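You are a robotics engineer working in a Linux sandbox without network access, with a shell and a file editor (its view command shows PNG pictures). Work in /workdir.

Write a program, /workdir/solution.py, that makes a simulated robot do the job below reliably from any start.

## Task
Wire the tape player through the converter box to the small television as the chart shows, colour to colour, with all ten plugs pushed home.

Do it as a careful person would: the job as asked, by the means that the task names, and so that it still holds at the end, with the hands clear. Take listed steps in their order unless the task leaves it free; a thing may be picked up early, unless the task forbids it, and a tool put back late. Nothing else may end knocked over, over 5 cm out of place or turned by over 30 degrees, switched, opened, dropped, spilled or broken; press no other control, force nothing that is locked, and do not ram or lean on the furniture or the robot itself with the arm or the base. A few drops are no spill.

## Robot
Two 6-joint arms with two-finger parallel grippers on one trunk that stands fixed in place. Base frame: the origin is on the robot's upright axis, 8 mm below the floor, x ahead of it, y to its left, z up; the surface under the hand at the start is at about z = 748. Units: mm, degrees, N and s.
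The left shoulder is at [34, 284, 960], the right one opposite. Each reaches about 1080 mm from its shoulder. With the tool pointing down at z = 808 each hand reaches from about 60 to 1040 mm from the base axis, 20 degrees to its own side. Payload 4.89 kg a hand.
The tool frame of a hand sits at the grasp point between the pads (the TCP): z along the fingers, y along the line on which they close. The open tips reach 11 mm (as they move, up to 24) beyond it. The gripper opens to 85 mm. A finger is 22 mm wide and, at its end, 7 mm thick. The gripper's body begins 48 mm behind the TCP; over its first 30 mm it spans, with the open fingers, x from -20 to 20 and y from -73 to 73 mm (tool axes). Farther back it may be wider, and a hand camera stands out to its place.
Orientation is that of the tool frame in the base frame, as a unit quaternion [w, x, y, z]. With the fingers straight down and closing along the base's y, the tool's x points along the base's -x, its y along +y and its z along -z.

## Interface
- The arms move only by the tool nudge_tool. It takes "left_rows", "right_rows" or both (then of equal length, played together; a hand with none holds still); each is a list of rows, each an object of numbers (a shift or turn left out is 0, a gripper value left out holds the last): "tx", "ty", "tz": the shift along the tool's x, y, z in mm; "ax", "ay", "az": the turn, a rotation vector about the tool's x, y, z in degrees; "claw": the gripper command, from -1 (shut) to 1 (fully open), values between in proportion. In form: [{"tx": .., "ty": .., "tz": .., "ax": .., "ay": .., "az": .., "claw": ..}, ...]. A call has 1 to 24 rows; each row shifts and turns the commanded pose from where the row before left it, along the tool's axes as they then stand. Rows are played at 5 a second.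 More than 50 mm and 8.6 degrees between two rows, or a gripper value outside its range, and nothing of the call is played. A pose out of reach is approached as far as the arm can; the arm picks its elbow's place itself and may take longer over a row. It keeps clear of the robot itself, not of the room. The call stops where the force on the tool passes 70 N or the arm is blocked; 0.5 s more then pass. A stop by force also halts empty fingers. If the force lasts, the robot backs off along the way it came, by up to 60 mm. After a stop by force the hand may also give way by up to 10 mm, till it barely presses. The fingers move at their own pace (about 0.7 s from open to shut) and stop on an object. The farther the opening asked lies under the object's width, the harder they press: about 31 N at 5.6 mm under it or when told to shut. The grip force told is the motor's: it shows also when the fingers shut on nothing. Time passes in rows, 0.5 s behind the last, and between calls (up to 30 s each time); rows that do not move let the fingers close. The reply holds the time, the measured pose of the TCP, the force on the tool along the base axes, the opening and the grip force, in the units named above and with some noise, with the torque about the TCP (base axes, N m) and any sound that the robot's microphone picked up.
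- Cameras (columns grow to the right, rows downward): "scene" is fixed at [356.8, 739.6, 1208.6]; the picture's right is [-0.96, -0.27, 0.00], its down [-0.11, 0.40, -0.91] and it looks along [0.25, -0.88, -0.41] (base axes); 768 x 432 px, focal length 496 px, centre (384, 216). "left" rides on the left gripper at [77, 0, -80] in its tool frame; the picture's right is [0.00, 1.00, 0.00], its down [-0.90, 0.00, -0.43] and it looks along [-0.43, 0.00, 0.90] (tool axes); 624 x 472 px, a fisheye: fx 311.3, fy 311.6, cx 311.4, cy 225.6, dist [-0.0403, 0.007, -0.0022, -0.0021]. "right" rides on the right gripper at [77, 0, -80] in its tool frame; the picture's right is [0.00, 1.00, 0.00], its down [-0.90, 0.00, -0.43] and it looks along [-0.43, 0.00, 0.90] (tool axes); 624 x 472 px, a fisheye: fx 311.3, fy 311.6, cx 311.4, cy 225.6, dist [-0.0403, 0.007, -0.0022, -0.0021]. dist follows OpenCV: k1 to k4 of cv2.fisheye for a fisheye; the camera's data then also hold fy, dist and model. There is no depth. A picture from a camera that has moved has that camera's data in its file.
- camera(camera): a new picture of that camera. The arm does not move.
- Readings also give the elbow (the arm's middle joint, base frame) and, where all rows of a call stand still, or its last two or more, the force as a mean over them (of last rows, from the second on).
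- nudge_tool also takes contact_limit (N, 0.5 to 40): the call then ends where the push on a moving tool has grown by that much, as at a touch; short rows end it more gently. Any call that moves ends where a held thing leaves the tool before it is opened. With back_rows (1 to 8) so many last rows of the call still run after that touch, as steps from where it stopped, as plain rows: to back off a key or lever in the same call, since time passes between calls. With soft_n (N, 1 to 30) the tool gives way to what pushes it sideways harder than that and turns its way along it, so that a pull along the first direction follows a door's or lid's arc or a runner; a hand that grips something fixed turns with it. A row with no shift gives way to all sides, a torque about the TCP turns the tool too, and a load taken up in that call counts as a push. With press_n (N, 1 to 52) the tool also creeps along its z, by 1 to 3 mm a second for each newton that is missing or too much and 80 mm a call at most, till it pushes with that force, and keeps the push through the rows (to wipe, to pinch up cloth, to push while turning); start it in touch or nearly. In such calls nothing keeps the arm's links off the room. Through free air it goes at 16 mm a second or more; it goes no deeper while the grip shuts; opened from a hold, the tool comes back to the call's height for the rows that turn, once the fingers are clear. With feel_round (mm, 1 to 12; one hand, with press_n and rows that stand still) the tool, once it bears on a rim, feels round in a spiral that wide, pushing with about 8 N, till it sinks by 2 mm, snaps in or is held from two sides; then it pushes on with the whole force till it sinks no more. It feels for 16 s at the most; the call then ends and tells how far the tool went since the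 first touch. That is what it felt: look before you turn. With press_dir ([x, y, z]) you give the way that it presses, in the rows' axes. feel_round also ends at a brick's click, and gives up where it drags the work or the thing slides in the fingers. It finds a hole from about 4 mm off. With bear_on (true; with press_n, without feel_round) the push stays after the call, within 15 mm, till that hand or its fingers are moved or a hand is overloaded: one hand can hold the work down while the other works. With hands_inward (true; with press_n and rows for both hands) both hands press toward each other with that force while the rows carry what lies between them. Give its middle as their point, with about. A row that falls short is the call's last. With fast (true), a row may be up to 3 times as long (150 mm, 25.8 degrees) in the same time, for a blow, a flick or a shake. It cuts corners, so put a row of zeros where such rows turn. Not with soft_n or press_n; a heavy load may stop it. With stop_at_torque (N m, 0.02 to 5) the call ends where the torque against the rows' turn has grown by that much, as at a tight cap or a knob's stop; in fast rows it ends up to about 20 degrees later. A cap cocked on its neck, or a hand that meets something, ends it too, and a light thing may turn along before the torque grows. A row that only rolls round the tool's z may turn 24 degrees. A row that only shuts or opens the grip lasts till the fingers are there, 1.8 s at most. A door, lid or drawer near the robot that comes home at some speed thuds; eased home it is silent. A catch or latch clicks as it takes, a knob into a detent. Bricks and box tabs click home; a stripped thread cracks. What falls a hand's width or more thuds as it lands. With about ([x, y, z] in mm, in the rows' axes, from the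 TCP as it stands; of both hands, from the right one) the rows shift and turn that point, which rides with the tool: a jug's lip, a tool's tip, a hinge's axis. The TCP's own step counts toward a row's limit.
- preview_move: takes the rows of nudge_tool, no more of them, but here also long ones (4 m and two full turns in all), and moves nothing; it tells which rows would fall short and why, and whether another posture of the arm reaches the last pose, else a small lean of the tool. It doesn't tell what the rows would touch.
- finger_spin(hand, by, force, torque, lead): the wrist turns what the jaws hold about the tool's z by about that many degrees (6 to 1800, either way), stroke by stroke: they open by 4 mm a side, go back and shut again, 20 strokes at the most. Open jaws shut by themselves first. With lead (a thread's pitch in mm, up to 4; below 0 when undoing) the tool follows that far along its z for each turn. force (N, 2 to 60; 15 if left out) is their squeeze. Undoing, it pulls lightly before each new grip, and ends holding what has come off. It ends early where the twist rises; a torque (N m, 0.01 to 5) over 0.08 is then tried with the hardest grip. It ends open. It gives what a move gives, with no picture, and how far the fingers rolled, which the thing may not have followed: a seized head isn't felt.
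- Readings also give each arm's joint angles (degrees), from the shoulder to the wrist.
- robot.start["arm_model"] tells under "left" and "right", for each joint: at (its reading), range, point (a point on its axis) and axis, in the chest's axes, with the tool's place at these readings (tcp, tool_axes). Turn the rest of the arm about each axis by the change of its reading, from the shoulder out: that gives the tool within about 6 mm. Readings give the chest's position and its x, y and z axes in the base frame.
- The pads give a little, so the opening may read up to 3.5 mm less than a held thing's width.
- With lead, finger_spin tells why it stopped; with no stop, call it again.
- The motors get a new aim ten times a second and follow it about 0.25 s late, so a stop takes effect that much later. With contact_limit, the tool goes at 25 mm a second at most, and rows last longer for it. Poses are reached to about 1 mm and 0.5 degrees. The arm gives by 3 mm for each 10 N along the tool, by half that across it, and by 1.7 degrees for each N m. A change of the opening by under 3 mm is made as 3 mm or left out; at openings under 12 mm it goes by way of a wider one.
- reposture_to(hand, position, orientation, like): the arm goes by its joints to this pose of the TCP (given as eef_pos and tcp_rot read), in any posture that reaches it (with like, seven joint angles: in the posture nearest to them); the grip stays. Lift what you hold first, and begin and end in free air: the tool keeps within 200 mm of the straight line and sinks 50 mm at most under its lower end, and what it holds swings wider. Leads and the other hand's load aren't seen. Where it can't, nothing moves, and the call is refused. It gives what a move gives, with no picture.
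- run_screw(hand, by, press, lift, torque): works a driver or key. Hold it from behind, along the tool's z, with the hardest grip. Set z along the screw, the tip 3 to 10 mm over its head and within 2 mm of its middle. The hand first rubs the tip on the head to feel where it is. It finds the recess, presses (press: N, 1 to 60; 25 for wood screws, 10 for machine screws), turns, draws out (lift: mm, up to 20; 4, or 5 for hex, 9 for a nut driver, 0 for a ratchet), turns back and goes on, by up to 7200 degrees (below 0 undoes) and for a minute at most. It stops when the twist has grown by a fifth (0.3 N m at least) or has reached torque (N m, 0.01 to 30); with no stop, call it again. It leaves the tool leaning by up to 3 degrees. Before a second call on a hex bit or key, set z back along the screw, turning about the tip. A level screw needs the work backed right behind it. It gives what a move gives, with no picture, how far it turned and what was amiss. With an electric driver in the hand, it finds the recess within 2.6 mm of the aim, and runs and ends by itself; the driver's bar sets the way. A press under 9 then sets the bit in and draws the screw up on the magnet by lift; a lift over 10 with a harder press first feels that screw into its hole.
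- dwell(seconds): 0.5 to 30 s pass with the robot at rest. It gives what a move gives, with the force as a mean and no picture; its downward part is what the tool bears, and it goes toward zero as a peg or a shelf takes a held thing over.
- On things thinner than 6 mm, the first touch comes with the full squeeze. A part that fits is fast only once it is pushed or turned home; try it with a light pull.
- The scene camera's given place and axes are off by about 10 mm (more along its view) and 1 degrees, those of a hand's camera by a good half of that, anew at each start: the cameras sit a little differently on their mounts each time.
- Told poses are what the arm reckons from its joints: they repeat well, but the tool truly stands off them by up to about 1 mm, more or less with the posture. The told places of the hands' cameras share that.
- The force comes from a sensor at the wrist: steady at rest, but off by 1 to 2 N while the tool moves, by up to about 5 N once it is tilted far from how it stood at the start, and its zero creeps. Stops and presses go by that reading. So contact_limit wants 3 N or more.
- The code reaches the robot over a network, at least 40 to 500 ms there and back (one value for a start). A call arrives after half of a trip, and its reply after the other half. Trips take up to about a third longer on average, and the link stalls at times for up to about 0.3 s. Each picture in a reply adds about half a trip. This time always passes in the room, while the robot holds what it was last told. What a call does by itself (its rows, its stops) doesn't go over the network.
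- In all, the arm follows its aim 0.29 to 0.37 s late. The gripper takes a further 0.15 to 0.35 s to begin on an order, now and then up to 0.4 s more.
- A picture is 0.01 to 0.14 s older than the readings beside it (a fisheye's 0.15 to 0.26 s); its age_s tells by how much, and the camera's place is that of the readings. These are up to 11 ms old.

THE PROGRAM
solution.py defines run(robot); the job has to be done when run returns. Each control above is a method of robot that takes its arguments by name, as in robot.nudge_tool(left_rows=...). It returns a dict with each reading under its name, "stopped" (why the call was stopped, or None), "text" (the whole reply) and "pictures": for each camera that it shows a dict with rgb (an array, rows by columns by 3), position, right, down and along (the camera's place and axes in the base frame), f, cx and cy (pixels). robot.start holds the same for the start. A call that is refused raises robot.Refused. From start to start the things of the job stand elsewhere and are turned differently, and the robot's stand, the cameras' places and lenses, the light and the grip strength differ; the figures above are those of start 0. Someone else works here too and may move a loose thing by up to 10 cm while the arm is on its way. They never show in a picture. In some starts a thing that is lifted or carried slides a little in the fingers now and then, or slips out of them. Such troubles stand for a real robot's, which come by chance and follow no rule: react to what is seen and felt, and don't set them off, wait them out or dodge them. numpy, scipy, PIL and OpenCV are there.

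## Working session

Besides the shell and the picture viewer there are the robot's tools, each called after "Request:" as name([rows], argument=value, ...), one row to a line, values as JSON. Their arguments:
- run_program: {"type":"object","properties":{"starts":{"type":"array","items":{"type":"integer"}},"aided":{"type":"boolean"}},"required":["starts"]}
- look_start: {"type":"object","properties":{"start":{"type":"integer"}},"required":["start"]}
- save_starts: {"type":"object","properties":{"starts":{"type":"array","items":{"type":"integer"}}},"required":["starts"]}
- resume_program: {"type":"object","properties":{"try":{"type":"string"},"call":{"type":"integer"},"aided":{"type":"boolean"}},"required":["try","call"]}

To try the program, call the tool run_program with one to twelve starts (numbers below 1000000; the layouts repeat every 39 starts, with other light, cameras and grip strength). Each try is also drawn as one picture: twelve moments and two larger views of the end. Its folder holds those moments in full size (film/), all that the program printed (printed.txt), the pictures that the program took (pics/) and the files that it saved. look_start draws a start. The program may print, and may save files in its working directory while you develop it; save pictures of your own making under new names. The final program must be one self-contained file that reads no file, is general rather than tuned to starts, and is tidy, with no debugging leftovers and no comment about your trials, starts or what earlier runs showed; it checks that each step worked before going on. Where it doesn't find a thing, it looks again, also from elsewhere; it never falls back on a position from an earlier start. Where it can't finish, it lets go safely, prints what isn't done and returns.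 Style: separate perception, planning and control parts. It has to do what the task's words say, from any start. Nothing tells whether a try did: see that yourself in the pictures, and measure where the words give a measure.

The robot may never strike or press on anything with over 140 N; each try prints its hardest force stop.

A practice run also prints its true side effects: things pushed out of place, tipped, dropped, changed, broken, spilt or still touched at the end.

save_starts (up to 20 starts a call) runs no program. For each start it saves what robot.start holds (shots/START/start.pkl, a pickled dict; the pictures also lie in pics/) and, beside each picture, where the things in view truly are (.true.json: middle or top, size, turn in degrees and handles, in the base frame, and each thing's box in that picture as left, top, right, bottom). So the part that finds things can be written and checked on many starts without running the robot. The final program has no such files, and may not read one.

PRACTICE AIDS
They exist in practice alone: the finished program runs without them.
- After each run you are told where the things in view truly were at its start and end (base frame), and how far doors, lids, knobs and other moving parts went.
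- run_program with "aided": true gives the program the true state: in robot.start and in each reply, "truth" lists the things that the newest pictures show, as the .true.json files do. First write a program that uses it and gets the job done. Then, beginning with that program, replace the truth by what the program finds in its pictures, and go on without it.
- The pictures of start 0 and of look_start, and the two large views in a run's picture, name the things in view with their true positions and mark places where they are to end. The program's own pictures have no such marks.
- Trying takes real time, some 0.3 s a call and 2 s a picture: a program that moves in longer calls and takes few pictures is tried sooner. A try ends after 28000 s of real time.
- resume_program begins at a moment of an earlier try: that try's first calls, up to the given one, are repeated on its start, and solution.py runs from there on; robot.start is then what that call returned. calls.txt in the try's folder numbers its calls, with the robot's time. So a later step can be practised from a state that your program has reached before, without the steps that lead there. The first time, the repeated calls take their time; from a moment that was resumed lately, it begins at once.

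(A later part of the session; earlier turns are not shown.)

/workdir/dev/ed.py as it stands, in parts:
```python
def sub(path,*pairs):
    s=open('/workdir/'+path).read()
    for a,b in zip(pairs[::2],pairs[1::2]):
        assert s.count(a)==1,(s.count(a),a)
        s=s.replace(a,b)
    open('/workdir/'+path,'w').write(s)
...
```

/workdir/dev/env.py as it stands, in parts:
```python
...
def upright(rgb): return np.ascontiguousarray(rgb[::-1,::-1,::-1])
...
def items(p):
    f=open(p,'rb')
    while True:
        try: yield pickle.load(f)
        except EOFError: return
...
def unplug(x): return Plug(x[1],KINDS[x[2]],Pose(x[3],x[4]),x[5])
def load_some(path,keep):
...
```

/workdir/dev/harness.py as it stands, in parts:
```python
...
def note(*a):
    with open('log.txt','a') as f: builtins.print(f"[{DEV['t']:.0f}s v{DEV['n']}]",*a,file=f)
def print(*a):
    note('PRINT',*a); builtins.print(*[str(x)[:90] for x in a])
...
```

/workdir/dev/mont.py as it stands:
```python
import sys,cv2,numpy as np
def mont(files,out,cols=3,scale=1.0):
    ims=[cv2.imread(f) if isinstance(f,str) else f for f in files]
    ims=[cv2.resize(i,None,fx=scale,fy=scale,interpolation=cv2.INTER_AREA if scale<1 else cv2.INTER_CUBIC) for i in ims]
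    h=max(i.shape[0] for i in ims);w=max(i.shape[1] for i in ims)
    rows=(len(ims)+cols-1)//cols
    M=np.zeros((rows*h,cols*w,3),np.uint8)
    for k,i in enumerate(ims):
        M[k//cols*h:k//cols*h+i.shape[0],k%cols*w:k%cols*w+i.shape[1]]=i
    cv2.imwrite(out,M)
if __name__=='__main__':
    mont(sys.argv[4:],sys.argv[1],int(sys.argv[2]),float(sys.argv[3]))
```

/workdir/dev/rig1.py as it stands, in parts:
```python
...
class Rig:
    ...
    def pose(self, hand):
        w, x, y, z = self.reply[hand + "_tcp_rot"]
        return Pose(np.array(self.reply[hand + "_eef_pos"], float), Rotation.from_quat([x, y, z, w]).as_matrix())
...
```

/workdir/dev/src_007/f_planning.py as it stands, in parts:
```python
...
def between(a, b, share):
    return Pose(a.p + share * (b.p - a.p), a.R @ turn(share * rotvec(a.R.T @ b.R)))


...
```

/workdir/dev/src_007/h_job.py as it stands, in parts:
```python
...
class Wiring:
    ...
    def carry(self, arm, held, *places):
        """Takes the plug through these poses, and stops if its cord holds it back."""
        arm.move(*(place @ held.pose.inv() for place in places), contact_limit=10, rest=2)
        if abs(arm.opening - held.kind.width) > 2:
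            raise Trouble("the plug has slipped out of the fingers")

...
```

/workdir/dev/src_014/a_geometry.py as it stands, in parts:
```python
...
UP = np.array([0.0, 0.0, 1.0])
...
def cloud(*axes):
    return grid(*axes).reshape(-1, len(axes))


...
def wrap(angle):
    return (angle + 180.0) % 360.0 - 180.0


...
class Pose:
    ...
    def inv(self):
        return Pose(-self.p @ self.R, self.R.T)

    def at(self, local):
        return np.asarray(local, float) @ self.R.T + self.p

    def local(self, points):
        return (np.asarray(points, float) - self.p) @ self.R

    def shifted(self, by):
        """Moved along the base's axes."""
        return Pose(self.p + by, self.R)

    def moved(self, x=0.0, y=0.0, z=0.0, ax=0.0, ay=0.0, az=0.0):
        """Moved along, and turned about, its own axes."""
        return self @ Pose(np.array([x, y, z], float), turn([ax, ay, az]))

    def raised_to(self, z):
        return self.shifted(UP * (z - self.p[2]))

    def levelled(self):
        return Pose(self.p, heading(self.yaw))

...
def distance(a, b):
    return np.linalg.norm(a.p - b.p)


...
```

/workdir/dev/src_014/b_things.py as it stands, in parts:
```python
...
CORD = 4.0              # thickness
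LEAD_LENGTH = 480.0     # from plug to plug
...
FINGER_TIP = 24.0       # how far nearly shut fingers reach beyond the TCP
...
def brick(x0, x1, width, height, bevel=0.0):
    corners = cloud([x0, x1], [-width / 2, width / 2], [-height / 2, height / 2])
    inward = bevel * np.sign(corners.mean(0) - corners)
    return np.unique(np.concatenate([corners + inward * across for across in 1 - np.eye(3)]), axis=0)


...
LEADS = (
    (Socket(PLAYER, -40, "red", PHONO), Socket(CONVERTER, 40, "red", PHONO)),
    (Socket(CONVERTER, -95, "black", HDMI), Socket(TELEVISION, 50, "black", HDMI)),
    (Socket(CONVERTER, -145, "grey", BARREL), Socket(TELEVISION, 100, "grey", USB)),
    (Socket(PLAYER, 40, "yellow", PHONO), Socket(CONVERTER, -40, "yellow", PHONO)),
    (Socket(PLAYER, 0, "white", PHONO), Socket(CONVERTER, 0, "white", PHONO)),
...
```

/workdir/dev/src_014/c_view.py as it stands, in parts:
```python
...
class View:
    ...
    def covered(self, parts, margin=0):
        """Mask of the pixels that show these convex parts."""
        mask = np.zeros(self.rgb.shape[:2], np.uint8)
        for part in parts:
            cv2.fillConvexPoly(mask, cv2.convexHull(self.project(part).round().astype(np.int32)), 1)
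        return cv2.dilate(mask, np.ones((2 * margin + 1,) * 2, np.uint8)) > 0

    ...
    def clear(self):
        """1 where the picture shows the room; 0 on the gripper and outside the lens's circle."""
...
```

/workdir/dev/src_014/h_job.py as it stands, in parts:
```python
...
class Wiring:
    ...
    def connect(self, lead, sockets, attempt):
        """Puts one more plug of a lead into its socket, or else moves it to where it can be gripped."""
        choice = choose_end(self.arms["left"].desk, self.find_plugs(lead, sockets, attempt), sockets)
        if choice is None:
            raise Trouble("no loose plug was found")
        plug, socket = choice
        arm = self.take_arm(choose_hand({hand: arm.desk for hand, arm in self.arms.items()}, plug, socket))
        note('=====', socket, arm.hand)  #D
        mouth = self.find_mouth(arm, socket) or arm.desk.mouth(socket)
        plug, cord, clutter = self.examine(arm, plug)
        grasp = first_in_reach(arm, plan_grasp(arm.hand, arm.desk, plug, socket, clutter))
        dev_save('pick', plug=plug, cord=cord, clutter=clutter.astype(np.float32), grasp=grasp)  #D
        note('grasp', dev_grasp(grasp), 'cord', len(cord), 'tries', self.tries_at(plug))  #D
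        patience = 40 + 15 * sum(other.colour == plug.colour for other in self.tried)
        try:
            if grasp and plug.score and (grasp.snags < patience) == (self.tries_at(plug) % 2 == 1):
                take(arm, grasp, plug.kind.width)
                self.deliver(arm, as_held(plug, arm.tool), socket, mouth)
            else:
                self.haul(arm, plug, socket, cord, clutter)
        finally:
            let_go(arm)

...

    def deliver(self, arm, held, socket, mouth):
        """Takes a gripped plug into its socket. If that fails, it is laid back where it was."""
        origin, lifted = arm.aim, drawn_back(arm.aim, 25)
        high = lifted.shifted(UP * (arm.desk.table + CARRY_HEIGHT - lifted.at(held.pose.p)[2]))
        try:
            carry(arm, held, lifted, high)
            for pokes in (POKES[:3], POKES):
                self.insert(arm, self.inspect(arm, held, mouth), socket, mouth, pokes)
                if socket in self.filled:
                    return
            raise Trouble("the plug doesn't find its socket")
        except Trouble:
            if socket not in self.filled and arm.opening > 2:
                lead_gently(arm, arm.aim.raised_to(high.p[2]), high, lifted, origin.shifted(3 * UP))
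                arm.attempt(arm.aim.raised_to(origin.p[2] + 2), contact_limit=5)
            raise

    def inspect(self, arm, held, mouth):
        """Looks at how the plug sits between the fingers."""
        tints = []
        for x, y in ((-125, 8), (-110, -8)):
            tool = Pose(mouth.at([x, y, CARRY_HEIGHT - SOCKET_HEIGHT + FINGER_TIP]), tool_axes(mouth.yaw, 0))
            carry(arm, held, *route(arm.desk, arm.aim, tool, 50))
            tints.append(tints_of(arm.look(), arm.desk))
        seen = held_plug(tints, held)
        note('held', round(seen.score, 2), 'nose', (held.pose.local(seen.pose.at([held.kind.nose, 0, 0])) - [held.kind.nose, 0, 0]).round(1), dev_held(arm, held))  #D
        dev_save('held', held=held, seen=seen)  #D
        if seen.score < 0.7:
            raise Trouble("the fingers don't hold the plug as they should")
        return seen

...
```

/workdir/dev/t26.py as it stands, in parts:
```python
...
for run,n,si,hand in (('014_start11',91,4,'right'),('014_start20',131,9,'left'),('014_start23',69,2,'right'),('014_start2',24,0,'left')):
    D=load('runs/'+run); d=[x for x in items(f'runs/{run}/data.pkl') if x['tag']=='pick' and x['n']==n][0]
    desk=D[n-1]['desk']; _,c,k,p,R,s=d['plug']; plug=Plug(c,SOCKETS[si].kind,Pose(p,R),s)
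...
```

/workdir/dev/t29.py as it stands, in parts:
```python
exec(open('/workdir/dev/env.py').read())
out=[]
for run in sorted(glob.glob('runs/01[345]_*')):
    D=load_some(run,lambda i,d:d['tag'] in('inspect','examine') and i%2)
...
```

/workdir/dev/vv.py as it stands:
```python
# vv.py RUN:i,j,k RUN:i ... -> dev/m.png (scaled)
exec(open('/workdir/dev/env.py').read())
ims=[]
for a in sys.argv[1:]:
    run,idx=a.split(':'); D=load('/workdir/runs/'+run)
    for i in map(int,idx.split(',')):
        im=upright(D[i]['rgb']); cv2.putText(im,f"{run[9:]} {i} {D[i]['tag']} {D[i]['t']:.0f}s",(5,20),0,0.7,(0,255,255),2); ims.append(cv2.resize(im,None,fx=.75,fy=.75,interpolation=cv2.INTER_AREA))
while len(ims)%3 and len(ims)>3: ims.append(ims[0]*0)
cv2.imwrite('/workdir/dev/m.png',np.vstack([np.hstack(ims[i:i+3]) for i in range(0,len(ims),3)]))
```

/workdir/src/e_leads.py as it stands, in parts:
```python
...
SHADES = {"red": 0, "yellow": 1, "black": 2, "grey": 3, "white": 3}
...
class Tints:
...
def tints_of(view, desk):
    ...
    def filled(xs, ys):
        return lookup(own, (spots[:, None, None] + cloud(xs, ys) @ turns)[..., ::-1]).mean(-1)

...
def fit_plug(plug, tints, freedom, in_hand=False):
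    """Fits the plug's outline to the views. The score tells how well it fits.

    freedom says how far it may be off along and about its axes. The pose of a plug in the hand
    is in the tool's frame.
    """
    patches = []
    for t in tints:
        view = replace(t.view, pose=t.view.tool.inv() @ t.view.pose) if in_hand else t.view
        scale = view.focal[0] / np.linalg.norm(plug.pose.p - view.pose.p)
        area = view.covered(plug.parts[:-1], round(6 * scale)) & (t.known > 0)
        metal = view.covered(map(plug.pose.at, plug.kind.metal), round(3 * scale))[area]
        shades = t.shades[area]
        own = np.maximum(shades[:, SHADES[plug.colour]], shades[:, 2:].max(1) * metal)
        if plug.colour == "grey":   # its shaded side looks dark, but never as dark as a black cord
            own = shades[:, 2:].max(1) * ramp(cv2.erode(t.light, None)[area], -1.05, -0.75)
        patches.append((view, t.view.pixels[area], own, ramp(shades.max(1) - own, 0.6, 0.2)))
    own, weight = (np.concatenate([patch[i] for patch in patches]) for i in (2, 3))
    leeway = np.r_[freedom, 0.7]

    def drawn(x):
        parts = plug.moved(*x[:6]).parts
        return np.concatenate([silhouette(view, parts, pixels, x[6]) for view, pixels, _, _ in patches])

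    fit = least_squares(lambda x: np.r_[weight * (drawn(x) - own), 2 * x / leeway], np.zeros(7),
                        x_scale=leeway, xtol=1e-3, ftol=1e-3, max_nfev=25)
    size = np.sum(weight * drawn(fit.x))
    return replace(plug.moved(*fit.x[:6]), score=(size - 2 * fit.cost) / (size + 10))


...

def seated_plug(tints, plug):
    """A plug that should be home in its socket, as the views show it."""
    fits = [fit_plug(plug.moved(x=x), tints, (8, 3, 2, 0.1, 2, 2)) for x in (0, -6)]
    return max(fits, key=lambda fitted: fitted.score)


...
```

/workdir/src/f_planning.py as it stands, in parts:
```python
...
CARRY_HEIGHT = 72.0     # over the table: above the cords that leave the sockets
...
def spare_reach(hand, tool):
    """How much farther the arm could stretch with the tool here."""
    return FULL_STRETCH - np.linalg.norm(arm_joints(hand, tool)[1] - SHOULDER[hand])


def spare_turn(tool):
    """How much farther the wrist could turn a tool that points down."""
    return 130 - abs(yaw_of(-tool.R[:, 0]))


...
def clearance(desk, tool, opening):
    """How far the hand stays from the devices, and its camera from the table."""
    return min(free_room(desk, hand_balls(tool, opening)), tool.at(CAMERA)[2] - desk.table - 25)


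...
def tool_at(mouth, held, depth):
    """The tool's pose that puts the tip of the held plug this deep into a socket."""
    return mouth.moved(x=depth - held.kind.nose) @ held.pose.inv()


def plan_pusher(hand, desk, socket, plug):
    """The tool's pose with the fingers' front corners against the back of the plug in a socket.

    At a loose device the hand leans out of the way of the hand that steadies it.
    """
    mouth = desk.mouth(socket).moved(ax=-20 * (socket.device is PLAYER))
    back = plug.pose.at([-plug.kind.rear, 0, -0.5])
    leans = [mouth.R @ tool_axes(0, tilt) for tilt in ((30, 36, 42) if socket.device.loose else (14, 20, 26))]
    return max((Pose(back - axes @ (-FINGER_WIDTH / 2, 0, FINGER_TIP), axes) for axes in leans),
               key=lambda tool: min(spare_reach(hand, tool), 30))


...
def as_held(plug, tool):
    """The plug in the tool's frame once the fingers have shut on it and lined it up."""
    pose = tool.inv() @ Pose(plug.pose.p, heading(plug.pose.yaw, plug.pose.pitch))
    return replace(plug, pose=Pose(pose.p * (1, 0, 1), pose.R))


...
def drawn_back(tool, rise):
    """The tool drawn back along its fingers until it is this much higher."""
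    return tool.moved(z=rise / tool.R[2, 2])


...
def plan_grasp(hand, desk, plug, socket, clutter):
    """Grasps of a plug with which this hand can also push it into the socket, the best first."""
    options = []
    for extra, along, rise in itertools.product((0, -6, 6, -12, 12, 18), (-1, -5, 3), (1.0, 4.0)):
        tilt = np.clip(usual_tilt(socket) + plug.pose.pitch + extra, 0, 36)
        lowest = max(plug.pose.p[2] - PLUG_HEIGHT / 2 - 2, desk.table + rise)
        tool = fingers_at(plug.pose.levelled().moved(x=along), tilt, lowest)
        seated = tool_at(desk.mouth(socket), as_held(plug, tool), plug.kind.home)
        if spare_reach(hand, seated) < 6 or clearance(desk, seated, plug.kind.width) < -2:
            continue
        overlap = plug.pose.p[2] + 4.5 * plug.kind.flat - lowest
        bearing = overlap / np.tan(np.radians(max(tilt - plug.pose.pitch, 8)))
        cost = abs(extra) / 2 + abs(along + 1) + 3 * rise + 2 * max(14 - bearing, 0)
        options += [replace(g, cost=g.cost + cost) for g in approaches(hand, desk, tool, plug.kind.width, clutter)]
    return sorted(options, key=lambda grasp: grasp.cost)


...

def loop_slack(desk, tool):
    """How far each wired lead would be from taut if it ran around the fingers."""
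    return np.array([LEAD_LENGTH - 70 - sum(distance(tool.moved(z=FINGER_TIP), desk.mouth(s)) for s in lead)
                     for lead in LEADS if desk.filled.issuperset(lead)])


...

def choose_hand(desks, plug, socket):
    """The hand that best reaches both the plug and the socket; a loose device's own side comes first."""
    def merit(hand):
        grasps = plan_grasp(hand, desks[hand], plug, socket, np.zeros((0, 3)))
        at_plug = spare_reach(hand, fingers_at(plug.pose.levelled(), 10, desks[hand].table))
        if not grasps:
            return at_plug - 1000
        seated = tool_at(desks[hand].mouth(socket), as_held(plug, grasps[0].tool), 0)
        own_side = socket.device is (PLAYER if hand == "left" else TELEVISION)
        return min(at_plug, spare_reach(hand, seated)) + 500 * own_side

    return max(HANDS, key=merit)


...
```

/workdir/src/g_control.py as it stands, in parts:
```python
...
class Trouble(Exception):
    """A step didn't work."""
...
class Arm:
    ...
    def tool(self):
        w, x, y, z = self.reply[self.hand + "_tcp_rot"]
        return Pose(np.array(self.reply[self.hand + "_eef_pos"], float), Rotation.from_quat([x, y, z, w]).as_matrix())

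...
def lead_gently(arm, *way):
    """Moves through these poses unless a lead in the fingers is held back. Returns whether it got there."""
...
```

```bash
cd /workdir && W=170 dev/lg 015_start56 '=====|held|push |HAUL|lead:|Check|confirm|PULL|gripped|grasp' | tail -60 | head -48; W=170 dev/lg 015_start42 '=====|held|push |HAUL|lead:|Check|PULL|gripped|grasp' | tail -70
```

```text
[891s v145] PULL OUT 12.0
[901s v145] PRINT white lead: the white plug in the converter has to be put in again
[928s v150] ===== white plug in the converter right
[943s v156] grasp open 28 snags 3 cost 15 tilt 0 entry [0. 40. 0.] cord 29 tries 1
[957s v157] PRINT white lead: stopped in row 3 (right hand): contact 
[976s v161] ===== white plug in the converter left
[991s v167] PRINT white lead: the plug isn't where it was seen
[1016s v172] ===== white plug in the converter right
[1032s v178] grasp None cord 29 tries 1
[1032s v178] HAUL open 20.0 snags 1 cost 9 tilt 3 entry None [-65.11 -1.86 -46.07] by [-30.21 36.3 0.] [-4.91 0. -93.74]
[1045s v180] gripped 2.3 [0.18 -0.65 -0.19]
[1070s v185] confirm yellow plug in the player empty False 0.97 [0.4 -0.1 0.2] phono [756 221 785] y2 p0 s0.00 err[-0.1 -0.1 0.5] -0 0
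[1080s v189] confirm red plug in the player empty False 0.97 [0. -0.3 -0.2] phono [759 141 785] y2 p0 s0.00 err[0.8 0. 0.5] -0 0
[1089s v193] confirm red plug in the converter empty False 0.96 [0.9 0.8 -0.3] phono [744 33 784] y1 p0 s0.00 err[-0.6 -1.3 0.3] 1 0
[1105s v197] confirm yellow plug in the converter empty False 0.97 [1.1 0.2 -0.6] phono [745 -47 783] y1 p0 s0.00 err[-1.5 0.3 -0.7] 0 -1
[1114s v201] confirm black plug in the converter empty False 0.97 [0.9 -0.4 0.4] hdmi [749 -102 783] y1 p0 s0.00 err[-0.5 0.2 -0.8] 0 1
[1124s v205] confirm grey plug in the converter empty False 0.97 [1. 0.2 2.2] barrel [747 -152 783] y1 p0 s0.00 err[-0.7 0.3 -1.9] -1 3
[1134s v209] confirm grey plug in the television empty False 0.97 [0.1 -0.4 0.8] usb [751 -247 783] y6 p0 s0.00 err[0.1 0.6 -0.8] -0 -1
[1143s v213] confirm black plug in the television empty False 0.97 [0.1 -0.1 -0.] hdmi [756 -297 783] y6 p0 s0.00 err[0.4 -0.2 -0.8] 1 -1
[1168s v218] ===== white plug in the converter left
[1183s v224] grasp open 28 snags 48 cost 65 tilt 0 entry [-40. 0. 0.] cord 29 tries 2
[1183s v224] HAUL open 20.0 snags 0 cost 0 tilt 3 entry None [-40.39 2.22 -14.63] by [-35.79 -66.16 0.] [0.57 -0. 10.82]
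[1196s v226] gripped 2.3 [0.08 0.19 -0.66]
[1215s v228] ===== white plug in the converter right
[1230s v234] grasp open 18 snags 50 cost 74 tilt 14 entry [0. 12. 0.] cord 29 tries 1
[1244s v236] gripped 12.9 [-1.14 -0.43 -2.63]
[1254s v238] held 0.93 nose [0.1 1.7 -0.8] TRUE [7.8 2. 1.8] pitch 4 nose [-35. -9.1 -23.]
[1275s v239] push 0 0 home 10.0 TRUE [10.7 -0.1 -0.9] pitch 2 nose [-49.3 0.9 -0.8]
[1287s v240] ===== white plug in the player left
[1302s v246] grasp open 28 snags 0 cost -2 tilt 14 entry None cord 29 tries 1
[1315s v248] gripped 12.0 [0.39 0.36 0.47]
[1325s v250] held 0.97 nose [-0.1 0.1 -0.] TRUE [0.9 -0.6 -1.4] pitch -0 nose [0.8 0.6 -1.4]
[1350s v251] push 0 0 yielding 17.0 TRUE [1.3 0.5 -2.] pitch -1 nose [1.3 0.8 -2.5]
[1364s v255] confirm white plug in the player empty False 0.98 [-3.2 0.4 1.2] phono [764 178 785] y3 p0 s0.00 err[3.9 -0.1 0.5] -0 1
[1407s v256] push behind yielding 19.0 3.7 phono [764 178 785] y3 p0 s0.00 err[-1.1 0.2 0.5] -0 0
[1420s v256] PRINT white lead: the white plug in the player isn't home
[1428s v260] confirm white plug in the player empty False 0.98 [-3.6 0.3 0.7] phono [768 177 785] y3 p0 s0.00 err[3.4 -0.7 0.5] 0 0
[1470s v261] push behind yielding 19.9 6.4 phono [768 177 785] y3 p0 s0.00 err[-5.5 1.7 0.4] 0 1
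[1483s v261] PRINT white lead: the white plug in the player isn't home
[1492s v265] confirm white plug in the player empty False 0.98 [-3.6 0.3 0.2] phono [777 175 785] y5 p0 s0.00 err[3.2 -0.5 0.5] 1 1
[1534s v266] push behind yielding 16.8 5.5 phono [777 175 785] y5 p0 s0.00 err[-1.7 0.9 0.5] -0 0
[1547s v266] PRINT white lead: the white plug in the player isn't home
[1556s v270] confirm white plug in the player empty False 0.97 [-3.7 0.2 1.] phono [783 174 785] y6 p0 s0.00 err[4. -0.7 0.5] 1 1
[1563s v271] PULL OUT 12.0
[1571s v271] PRINT white lead: the white plug in the player has to be put in again
[1573s v272] ===== white plug in the player left
[1588s v278] grasp open 28 snags 0 cost -2 tilt 14 entry None cord 29 tries 1
[1600s v280] gripped 12.0 [0.2 0.54 -0.33]
[442s v73] gripped 2.8 [0.21 0.12 0.02]
[458s v75] ===== black plug in the converter right
[477s v81] grasp open 37 snags 3 cost 9 tilt 13 entry [12. 0. 0.] cord 29 tries 1
[493s v82] PRINT black lead: the fingers came down on something
[516s v87] ===== black plug in the converter right
[535s v93] grasp open 37 snags 1 cost 2 tilt 6 entry None cord 29 tries 3
[549s v95] gripped 20.8 [0.38 0.14 -0.27]
[576s v95] PRINT black lead: the lead is held back
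[599s v100] ===== black plug in the converter right
[618s v106] grasp open 37 snags 2 cost 8 tilt 10 entry [12. 0. 0.] cord 29 tries 4
[618s v106] HAUL open 20.0 snags 0 cost 4 tilt 3 entry None [-66.97 -2.74 -9.92] by [8.37 -34.36 0.] [1.27 0. 24.16]
[633s v108] gripped 2.8 [0.19 -0.59 -0.53]
[648s v110] ===== black plug in the converter right
[665s v116] grasp open 37 snags 1 cost 7 tilt 14 entry [12. 0. 0.] cord 29 tries 2
[665s v116] HAUL open 20.0 snags 2 cost 6 tilt 3 entry None [-68.49 -3.64 -5.3] by [-6.34 -38.49 0.] [0.7 -0. 13.41]
[679s v118] gripped 3.2 [0.49 0.38 -0.24]
[716s v124] ===== black plug in the converter right
[735s v130] grasp open 37 snags 2 cost 8 tilt 15 entry [12. 0. 0.] cord 29 tries 3
[752s v131] PRINT black lead: the fingers came down on something
[754s v132] ===== grey plug in the converter right
[773s v138] grasp open 28 snags 0 cost -2 tilt 16 entry None cord 25 tries 1
[787s v140] gripped 12.5 [0.64 -0.76 -0.12]
[801s v142] held 0.98 nose [-0.1 0.1 -0.2] TRUE [0.2 0.1 0.1] pitch -1 nose [0.2 -0.3 -0.3]
[823s v143] push 0 0 home 8.5 TRUE [0.1 0.8 0.7] pitch -1 nose [0.1 0.6 0.1]
[832s v144] ===== grey plug in the television right
[850s v150] grasp open 33 snags 0 cost -2 tilt 30 entry None cord 29 tries 1
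[865s v152] gripped 17.2 [0.76 -0.02 0.38]
[878s v154] held 0.97 nose [-0. -0. 0.2] TRUE [-0.7 0.6 0.5] pitch -0 nose [-0.7 0.5 0.5]
[909s v155] push 0 0 rim 1.4 TRUE [-0.1 -0.3 0.6] pitch -1 nose [-0.1 -0.3 0.2]
[927s v156] push 0 1.5 home 7.4 TRUE [1.4 -0.1 0.8] pitch -1 nose [1.4 -0.2 0.6]
[950s v157] ===== yellow plug in the converter left
[967s v163] grasp open 28 snags 2 cost 12 tilt 9 entry [0. 12. 0.] cord 29 tries 1
[986s v164] PRINT yellow lead: the fingers came down on something
[992s v166] ===== yellow plug in the converter left
[1009s v172] grasp None cord 29 tries 2
[1009s v172] HAUL open 14.0 snags 0 cost 0 tilt 3 entry None [-36.47 -0. -7.41] by [-87.7 0.17 0.] [2.04 0. 38.88]
[1025s v174] gripped 2.8 [-0.09 -0.23 0.34]
[1046s v176] ===== yellow plug in the converter right
[1065s v182] grasp open 18 snags 0 cost 9 tilt 10 entry [12. 0. 0.] cord 29 tries 1
[1082s v184] gripped 12.5 [-0.08 0.48 0.17]
[1099s v186] held 0.95 nose [0.1 -0.1 0.2] TRUE [0.8 0.3 0.5] pitch -0 nose [0.8 -0.3 0.5]
[1123s v187] push 0 0 home 13.4 TRUE [1. 0.6 0.7] pitch -0 nose [1. 0.5 0.6]
[1137s v188] ===== yellow plug in the player left
[1155s v194] grasp open 28 snags 0 cost -2 tilt 14 entry None cord 28 tries 1
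[1169s v196] gripped 12.5 [0.01 0.2 -0.04]
[1181s v198] held 0.94 nose [0. 0.2 0.1] TRUE [0.7 -1. 0.5] pitch 0 nose [0.7 -0.3 0.6]
[1207s v199] push 0 0 home 12.9 TRUE [0.2 -1.1 0.8] pitch -0 nose [0.2 -0.8 0.7]
[1221s v200] ===== white plug in the converter right
[1240s v206] grasp open 28 snags 0 cost -2 tilt 14 entry None cord 25 tries 1
[1254s v208] gripped 12.5 [0.05 0.48 -0.75]
[1268s v210] held 0.98 nose [-0.1 -0.1 -0.] TRUE [0. 0.2 -0.7] pitch 0 nose [0. 0.6 -0.6]
[1295s v211] push 0 0 home 12.5 TRUE [0.3 0.7 -0.4] pitch 1 nose [0.3 0.6 0.2]
[1309s v212] ===== white plug in the player left
[1327s v218] grasp open 28 snags 0 cost -2 tilt 13 entry None cord 29 tries 1
[1340s v220] gripped 12.5 [0.4 0.16 -0.5]
[1354s v222] held 0.98 nose [-0. 0.3 0.1] TRUE [0.7 -0.5 0.3] pitch 1 nose [0.6 0.5 0.7]
[1379s v223] push 0 0 home 12.9 TRUE [1. -1.2 -0.8] pitch 1 nose [1. -0.9 -0.5]
[1499s v260] ===== black plug in the converter right
[1518s v266] grasp open 37 snags 8 cost 14 tilt 13 entry [0. 40. 0.] cord 29 tries 1
[1536s v268] gripped 21.2 [0.05 0.01 0.16]
[1562s v268] PRINT black lead: the lead is held back
[1585s v273] ===== black plug in the converter right
[1603s v279] grasp open 37 snags 2 cost 8 tilt 22 entry [20. 34.64 0.] cord 29 tries 4
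[1603s v279] HAUL open 20.0 snags 0 cost 4 tilt 3 entry None [-67.67 3.01 -5.6] by [-11.01 -27.56 0.] [2.51 0. 47.95]
[1619s v281] gripped 2.8 [-0.37 0.37 -0.3]
[1633s v283] ===== black plug in the converter right
[1650s v289] grasp open 37 snags 8 cost 14 tilt 14 entry [-10.39 -6. 0.] cord 29 tries 1
[1666s v291] gripped 20.8 [0.15 0.39 0.71]
[1678s v293] held 0.99 nose [0.1 0.1 0.] TRUE [0.1 -0.1 1.3] pitch 0 nose [0.1 0. 1.3]
[1703s v294] push 0 0 home 9.8 TRUE [-0.8 0.2 1.6] pitch -0 nose [-0.8 0. 1.6]
```

```bash
cd /workdir && W=170 dev/lg 015_start56 '=====|held|push |HAUL|lead:|Check|PULL|gripped|grasp' | grep -n -A12 "white plug in the conv" | head -16; python dev/vv.py 015_start56:246,249,250,255 015_start42:93,116
```

```text
41:[667s v114] ===== white plug in the converter left
42-[682s v120] grasp open 28 snags 0 cost 6 tilt 14 entry [0. 20. 0.] cord 25 tries 1
43-[696s v122] gripped 12.4 [0.23 -0.36 0.16]
44-[713s v124] held 0.98 nose [-0.1 -0.1 0.] TRUE [1.4 0.1 -1.7] pitch 0 nose [1.4 -0. -1.7]
45-[741s v125] push 0 0 firm 16.6 TRUE [-4.5 -0.1 -4.3] pitch 4 nose [-4.5 -0. -2.1]
46-[785s v130] push behind firm 13.2 2.3 phono [745 -7 783] y1 p0 s0.00 err[2.8 -0.8 0.2] 1 -1
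47:[791s v130] PRINT white lead: the white plug in the converter isn't home
48-[826s v135] push behind firm 13.3 2.1 phono [745 -7 783] y1 p0 s0.00 err[1.8 0.2 0.3] 1 -2
49:[832s v135] PRINT white lead: the white plug in the converter isn't home
50-[869s v140] push behind firm 13.5 2.3 phono [745 -7 783] y1 p0 s0.00 err[1.8 -0.8 0.3] 1 -2
51:[875s v140] PRINT white lead: the white plug in the converter isn't home
52-[891s v145] PULL OUT 12.0
53:[901s v145] PRINT white lead: the white plug in the converter has to be put in again
54:[928s v150] ===== white plug in the converter right
55-[943s v156] grasp open 28 snags 3 cost 15 tilt 0 entry [0. 40. 0.] cord 29 tries 1
56-[957s v157] PRINT white lead: stopped in row 3 (right hand): contact 
```

View /workdir/dev/m.png

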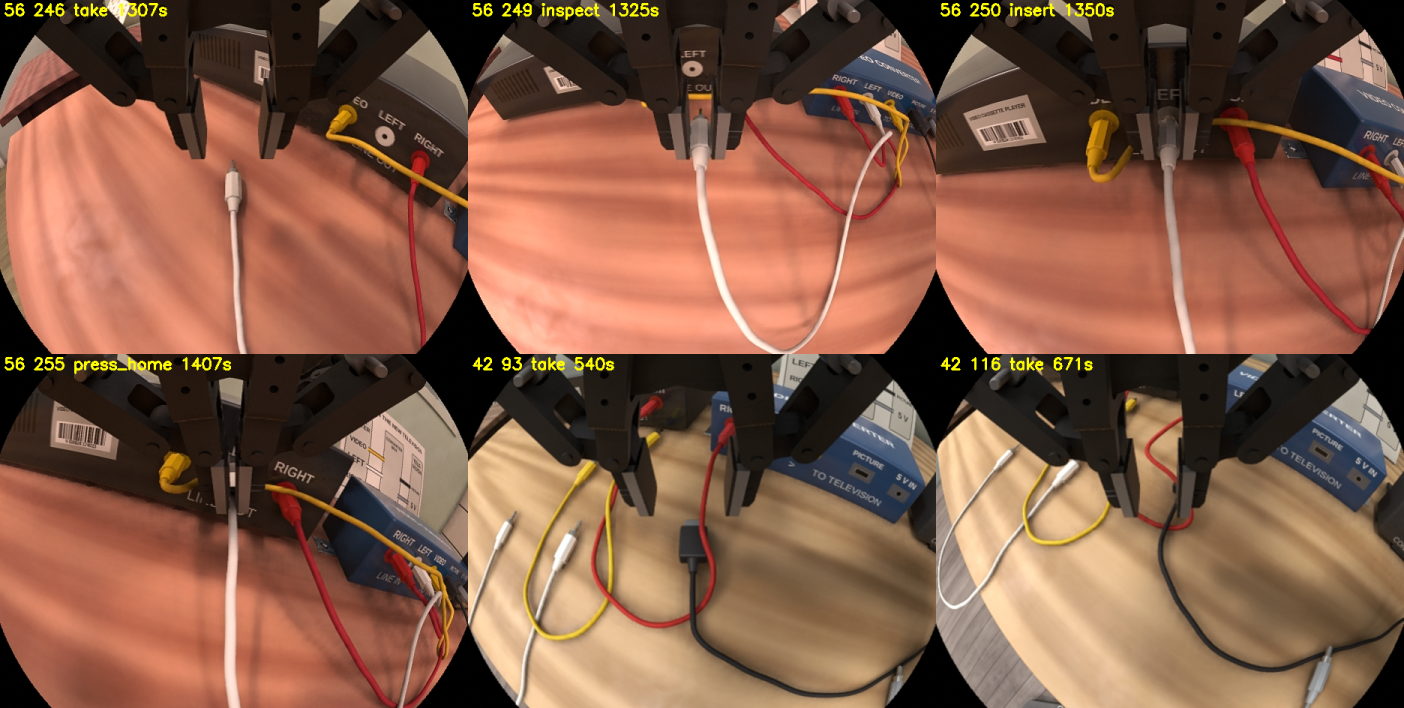

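```bash
cd /workdir && python dev/vv.py 015_start56:119,120,121,122,123,124
```

```text
(no output)
```

View /workdir/dev/m.png

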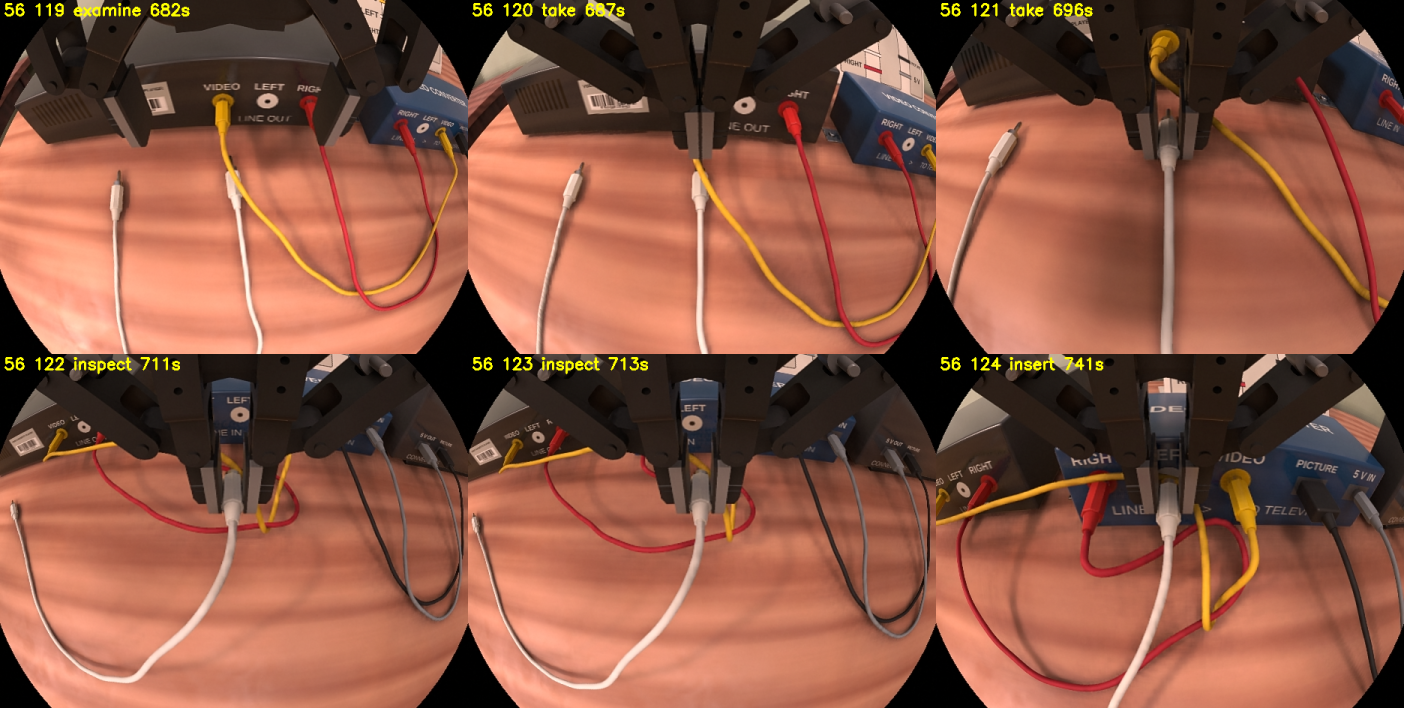

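```bash
cd /workdir && cat > dev/t27.py <<'EOF'
exec(open('/workdir/dev/env.py').read())
def foreign(tints,plug):
    view=replace(tints[0].view,pose=tints[0].view.tool.inv()@tints[0].view.pose)
    area=view.covered([plug.pose.at(brick(8,plug.kind.nose,plug.kind.width,16))])&~view.covered(plug.parts,1)
    sh=np.min([t.shades[area]*t.view.clear[area][:,None] for t in tints],axis=0)
    dark=np.max([t.light[area] for t in tints],axis=0)<-1
    f=np.r_[sh.sum(0),(sh[:,2]*dark).sum()]; f[SHADES[plug.colour]]=0
    if plug.colour=='black': f[4]=0
    return f,area.sum()
rows=[]
for run in sorted(glob.glob('runs/01[345]_*')):
    H=[x for x in items(run+'/data.pkl') if x['tag']=='held']
    D=load_some(run,lambda i,d:d['tag'] in('inspect',))
    for h in H:
        n=h['n']; tints=[tints_of(D[i]['view'],D[i]['desk']) for i in (n-2,n-1)]
        p=unplug(h['seen']); f,a=foreign(tints,p)
        rows.append((f.round(),run[5:],n-1,p.colour,p.kind.name,a))
for k in range(5):
    print('shade',k)
    for r in sorted(rows,key=lambda r:-r[0][k])[:7]: print(*r)
print(len(rows))
EOF
time python dev/t27.py
```

```text
shade 0
[ 18. 126.  11.   0.   2.] 013_start23 182 white phono 772
[14. 80.  0.  0.  0.] 015_start56 237 white phono 400
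[0. 0. 0. 1. 0.] 013_start0 27 red phono 593
[0. 0. 0. 0. 0.] 013_start0 39 red phono 705
[0. 0. 0. 0. 0.] 013_start0 51 black hdmi 534
[0. 0. 0. 0. 0.] 013_start0 63 black hdmi 679
[0. 0. 0. 0. 0.] 013_start0 75 grey barrel 595
shade 1
[  0. 160.   0.   0.   0.] 015_start56 123 white phono 618
[ 18. 126.  11.   0.   2.] 013_start23 182 white phono 772
[14. 80.  0.  0.  0.] 015_start56 237 white phono 400
[ 0. 50.  3.  0.  0.] 013_start20 199 white phono 789
[0. 4. 0. 0. 0.] 013_start38 51 black hdmi 475
[0. 3. 0. 0. 0.] 015_start21 135 white phono 629
[0. 2. 0. 0. 0.] 015_start30 123 white phono 575
shade 2
[  0.   0. 453.   0. 398.] 015_start34 75 grey barrel 631
[  0.   0. 288.  17. 159.] 015_start18 125 yellow phono 537
[  0.   0. 213.   0. 134.] 013_start24 135 white phono 697
[  0.   0. 116.   2.  62.] 015_start33 113 yellow phono 590
[ 0.  0. 45.  0. 36.] 014_start20 77 grey barrel 430
[ 0.  0. 33.  0. 30.] 013_start7 137 white phono 642
[ 0.  0. 19.  5.  0.] 014_start20 39 red phono 710
shade 3
[ 0.  0.  0. 52.  0.] 015_start33 65 black hdmi 522
[ 0.  0.  0. 32.  0.] 014_start11 82 black hdmi 449
[ 0.  1.  0. 20.  0.] 013_start38 63 black hdmi 562
[ 0.  0.  0. 18.  0.] 013_start24 121 yellow phono 629
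[  0.   0. 288.  17. 159.] 015_start18 125 yellow phono 537
[ 0.  0.  0. 16.  0.] 013_start9 65 black hdmi 512
[ 0.  0.  0. 14.  0.] 015_start30 63 black hdmi 534
shade 4
[  0.   0. 453.   0. 398.] 015_start34 75 grey barrel 631
[  0.   0. 288.  17. 159.] 015_start18 125 yellow phono 537
[  0.   0. 213.   0. 134.] 013_start24 135 white phono 697
[  0.   0. 116.   2.  62.] 015_start33 113 yellow phono 590
[ 0.  0. 45.  0. 36.] 014_start20 77 grey barrel 430
[ 0.  0. 33.  0. 30.] 013_start7 137 white phono 642
[0. 0. 6. 0. 4.] 013_start29 81 grey barrel 479
363
real	2m5.810s
user	1m59.616s
sys	0m2.467s
```

```bash
cd /workdir && cat > dev/vc.py <<'EOF'
# vc.py RUN:i,j .. -> crops of the finger gap
exec(open('/workdir/dev/env.py').read())
ims=[]
for a in sys.argv[1:]:
    run,idx=a.split(':'); idx=list(map(int,idx.split(','))); D=load_some('/workdir/runs/'+run,lambda i,d:i in idx)
    for i in idx:
        im=upright(D[i]['rgb'])[90:250,232:392]; im=cv2.resize(im,None,fx=2,fy=2,interpolation=cv2.INTER_CUBIC); cv2.putText(im,f"{run[9:]} {i}",(5,20),0,0.7,(0,255,255),2); ims.append(im)
while len(ims)%4 and len(ims)>4: ims.append(ims[0]*0)
cv2.imwrite('/workdir/dev/m.png',np.vstack([np.hstack(ims[i:i+4]) for i in range(0,len(ims),4)]))
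EOF
python dev/vc.py 015_start34:75 015_start18:125 013_start24:135 015_start33:113,65 014_start20:77 013_start20:199 013_start7:137
```

```text
(no output)
```

View /workdir/dev/m.png

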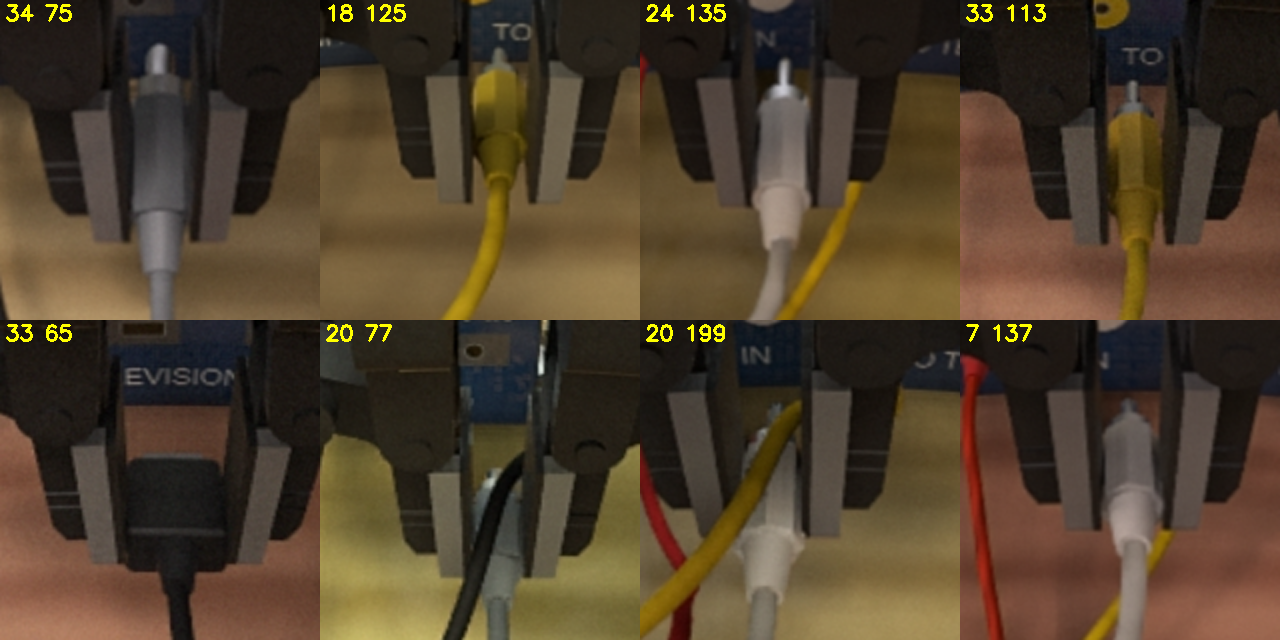

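```bash
cd /workdir && rm -rf dev/src_015 && cp -r src dev/src_015 && cat src/c_view.py && cat dev/ed.py && cat > /tmp/e1.py <<'EOF'
exec(open('/workdir/dev/ed.py').read())
E,F,H='src/e_leads.py','src/f_planning.py','src/h_job.py'
sub(E,'''        view = replace(t.view, pose=t.view.tool.inv() @ t.view.pose) if in_hand else t.view
''','''        view = t.view.from_tool() if in_hand else t.view
''')
sub(E,'''def seated_plug(''','''def cord_across(tints, plug):
    """Whether the cord of another lead rides on the nose of the plug in the hand."""
    view = tints[0].view.from_tool()
    area = view.covered([plug.pose.at(brick(8, plug.kind.nose, plug.kind.width, 16))]) & ~view.covered(plug.parts, 1)
    shades = np.min([t.shades[area] * t.known[area, None] for t in tints], axis=0).sum(0)
    note('across', shades.round())  #D
    return any(shades[SHADES[colour]] > 55 for colour in ("red", "yellow", "black") if colour != plug.colour)


def seated_plug(''')
sub(F,'''def plan_pusher(''','''def seating_margin(hand, desk, mouth, held):
    """The reach or room that the hand has to spare when the plug that it holds is home."""
    tool = tool_at(mouth, held, held.kind.home)
    return min(spare_reach(hand, tool) - 6, clearance(desk, tool, held.kind.width) + 2)


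def plan_pusher(''')
sub(F,'''        seated = tool_at(desk.mouth(socket), as_held(plug, tool), plug.kind.home)
        if spare_reach(hand, seated) < 6 or clearance(desk, seated, plug.kind.width) < -2:
''','''        if seating_margin(hand, desk, desk.mouth(socket), as_held(plug, tool)) < 0:
''')
between(F,'def loop_slack(','def choose_hand(','''def plan_lift(desk, plug, tool, clutter):
    """The tool's way up to the carrying height. A nose under a cord is first drawn out from under it."""
    place = plug.pose.levelled()
    x, y, z = place.local(clutter).T
    over = x[(abs(y) < plug.kind.width / 2 + 3) & (z > 0)]
    outs = {back: tool.shifted(back * (UP / 5 - place.R[:, 0])) for back in (0, 15, 30, 45)}
    back = min(outs, key=lambda back: np.sum((over + back > 8) & (over + back < plug.kind.nose + 8)) + back / 5
               - 10 * min(clearance(desk, outs[back], plug.kind.width), 0))
    lifted = drawn_back(outs[back], 25)
    note('lift back', back, len(over))  #D
    return [tool, outs[back], lifted, lifted.raised_to(tool.p[2] + desk.table + CARRY_HEIGHT - place.p[2])]


def loop_slack(desk, place):
    """How far each wired lead would be from taut if it ran around this place."""
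    return np.array([LEAD_LENGTH - 70 - sum(distance(place, desk.mouth(s)) for s in lead)
                     for lead in LEADS if desk.filled.issuperset(lead)])


def plan_haul(hand, desk, plug, socket, tool, clutter):
    """Where a tool that holds the plug's cord should go for the plug to lie free and face its socket.

    The fingers stay within the loops of wired leads that may run around them; the plug leaves the others.
    """
    mouth, inside = desk.mouth(socket), loop_slack(desk, tool.moved(z=FINGER_TIP)) > 0
    anchors = [desk.mouth(s) for s in desk.filled if s.colour == plug.colour]

    def cost(place):
        goal = place @ plug.pose.levelled().inv() @ tool
        crowd = np.all(abs(place.local(clutter)[:, :2]) < (30, 22), axis=1).sum()
        under = np.maximum(loop_slack(desk, place.moved(x=plug.kind.nose))[~inside] + 30, 0).sum()
        margins = (spare_reach(hand, goal) - 15, spare_turn(goal), clearance(desk, goal, CORD) - 15,
                   mouth.local(goal.p)[0] + 320, distance(place, plug.pose) - 35,
                   *loop_slack(desk, goal.moved(z=FINGER_TIP))[inside],
                   *(LEAD_LENGTH - 130 - distance(goal, anchor) for anchor in anchors))
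        detour = distance(place, plug.pose) + distance(place, mouth) + abs(wrap(place.yaw - mouth.yaw))
        return (crowd + under) / 4 - 10 * np.minimum(margins, 0).sum() + detour / 10

    places = [mouth.moved(x, y, az=yaw).raised_to(plug.pose.p[2])
              for x, y, yaw in cloud(np.arange(-250, -99, 30), np.arange(-200, 201, 20), [-60, -30, 0, 30, 60])]
    return min(places, key=cost) @ plug.pose.levelled().inv() @ tool


''')
sub(H,'''                self.deliver(arm, as_held(plug, arm.tool), socket, mouth)
''','''                self.deliver(arm, as_held(plug, arm.tool), plan_lift(arm.desk, plug, arm.aim, clutter), socket, mouth)
''')
sub(H,'''    def deliver(self, arm, held, socket, mouth):
        """Takes a gripped plug into its socket. If that fails, it is laid back where it was."""
        origin, lifted = arm.aim, drawn_back(arm.aim, 25)
        high = lifted.shifted(UP * (arm.desk.table + CARRY_HEIGHT - lifted.at(held.pose.p)[2]))
        try:
            carry(arm, held, lifted, high)
''','''    def deliver(self, arm, held, lift, socket, mouth):
        """Lifts a gripped plug along a way and takes it into its socket. If that fails, it is laid back."""
        origin, *way = lift
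        try:
            carry(arm, held, *way)
''')
sub(H,'''lead_gently(arm, arm.aim.raised_to(high.p[2]), high, lifted, origin.shifted(3 * UP))''','''lead_gently(arm, arm.aim.raised_to(way[-1].p[2]), *way[:0:-1], way[0].shifted(3 * UP))''')
sub(H,'''        if seen.score < 0.7:
            raise Trouble("the fingers don't hold the plug as they should")
''','''        note('seat margin', seating_margin(arm.hand, arm.desk, mouth, seen))  #D
        if seen.score < 0.7 or seating_margin(arm.hand, arm.desk, mouth, seen) < -6:
            raise Trouble("the fingers don't hold the plug as they should")
        if cord_across(tints, seen):
            raise Trouble("another cord hangs on the plug")
''')
EOF
python /tmp/e1.py
```

```text
# ====================================================================== perception: pictures


@dataclass(frozen=True, eq=False)
class View:
    """A picture of a hand's fisheye camera."""
    rgb: np.ndarray
    told: Pose      # the camera's pose as the robot reports it
    pose: Pose      # the same, corrected for the way it sits on its mount
    tool: Pose
    opening: float
    focal: np.ndarray
    centre: np.ndarray
    dist: np.ndarray

    def stretch(self, angle):
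        a = angle * angle
        return 1 + a * (self.dist[0] + a * (self.dist[1] + a * (self.dist[2] + a * self.dist[3])))

    def project(self, points):
        q = self.pose.local(points)
        radius = np.hypot(q[..., 0], q[..., 1]) + 1e-9
        angle = np.minimum(np.arctan2(radius, q[..., 2]), 1.4)
        return q[..., :2] * (angle * self.stretch(angle) / radius)[..., None] * self.focal + self.centre

    def rays(self, pixels):
        m = (np.asarray(pixels, float) - self.centre) / self.focal
        bent = np.linalg.norm(m, axis=-1, keepdims=True) + 1e-9
        angle = bent
        for _ in range(6):
            angle = np.minimum(bent / self.stretch(angle), 1.4)
        return np.concatenate([m * np.sin(angle) / bent, np.cos(angle)], -1) @ self.pose.R.T

    def on_level(self, pixels, z):
        rays = self.rays(pixels)
        return self.pose.p + rays * (z - self.pose.p[2]) / np.minimum(rays[..., 2:], -1e-3)

    def sample(self, image, points):
        return lookup(image, self.project(points))

    def covered(self, parts, margin=0):
        """Mask of the pixels that show these convex parts."""
        mask = np.zeros(self.rgb.shape[:2], np.uint8)
        for part in parts:
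            cv2.fillConvexPoly(mask, cv2.convexHull(self.project(part).round().astype(np.int32)), 1)
        return cv2.dilate(mask, np.ones((2 * margin + 1,) * 2, np.uint8)) > 0

    @cached_property
    def pixels(self):
        return grid(*map(np.arange, self.rgb.shape[:2]))[..., ::-1]

    @cached_property
    def sight(self):
        return self.rays(self.pixels).astype(np.float32)

    def shows_box(self, frame, low, high):
        """Mask of the pixels whose line of sight meets a box."""
        inverse = 1 / (self.sight @ frame.R.astype(np.float32) + np.float32(1e-9))
        a, b = ((corner - frame.local(self.pose.p)).astype(np.float32) * inverse for corner in (low, high))
        near, far = np.moveaxis(np.minimum(a, b), -1, 0), np.moveaxis(np.maximum(a, b), -1, 0)
        return np.maximum.reduce([*near]).clip(0) < np.minimum.reduce([*far])

    @cached_property
    def clear(self):
        """1 where the picture shows the room; 0 on the gripper and outside the lens's circle."""
        half = self.opening / 2
        tip = FINGER_TIP - 13 * (self.opening / FULL_OPENING) ** 2
        hidden = np.linalg.norm(self.pixels - self.centre, axis=-1) > 0.97 * self.focal[0]
        hidden |= self.shows_box(self.tool, (-22, -76, -150), (22, 76, -46))
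        for side in (-1, 1):
            hidden |= self.shows_box(self.tool, (-12, side * (half - 0.8), -50), (12, side * (half + 9), tip + 1))
            hidden |= self.shows_box(self.tool, (-10, side * half, -50), (10, side * (half + 17), tip - 1))
            hidden |= self.shows_box(self.tool, (-21, side * half, -50), (21, side * 76, tip - 36))
        return (~hidden).astype(np.float32)

    @cached_property
    def relief(self):
        """Brightness in red, in which every socket and mark stands out from its case."""
        return np.log(self.rgb[..., 0].astype(np.float32) + 20)


def sub(path,*pairs):
    s=open('/workdir/'+path).read()
    for a,b in zip(pairs[::2],pairs[1::2]):
        assert s.count(a)==1,(s.count(a),a)
        s=s.replace(a,b)
    open('/workdir/'+path,'w').write(s)
def between(path,a,b,new):
    s=open('/workdir/'+path).read(); assert s.count(a)==1,(s.count(a),a)
    i=s.index(a); j=len(s) if b is None else s.index(b,i+len(a))
    open('/workdir/'+path,'w').write(s[:i]+new+s[j:])
```

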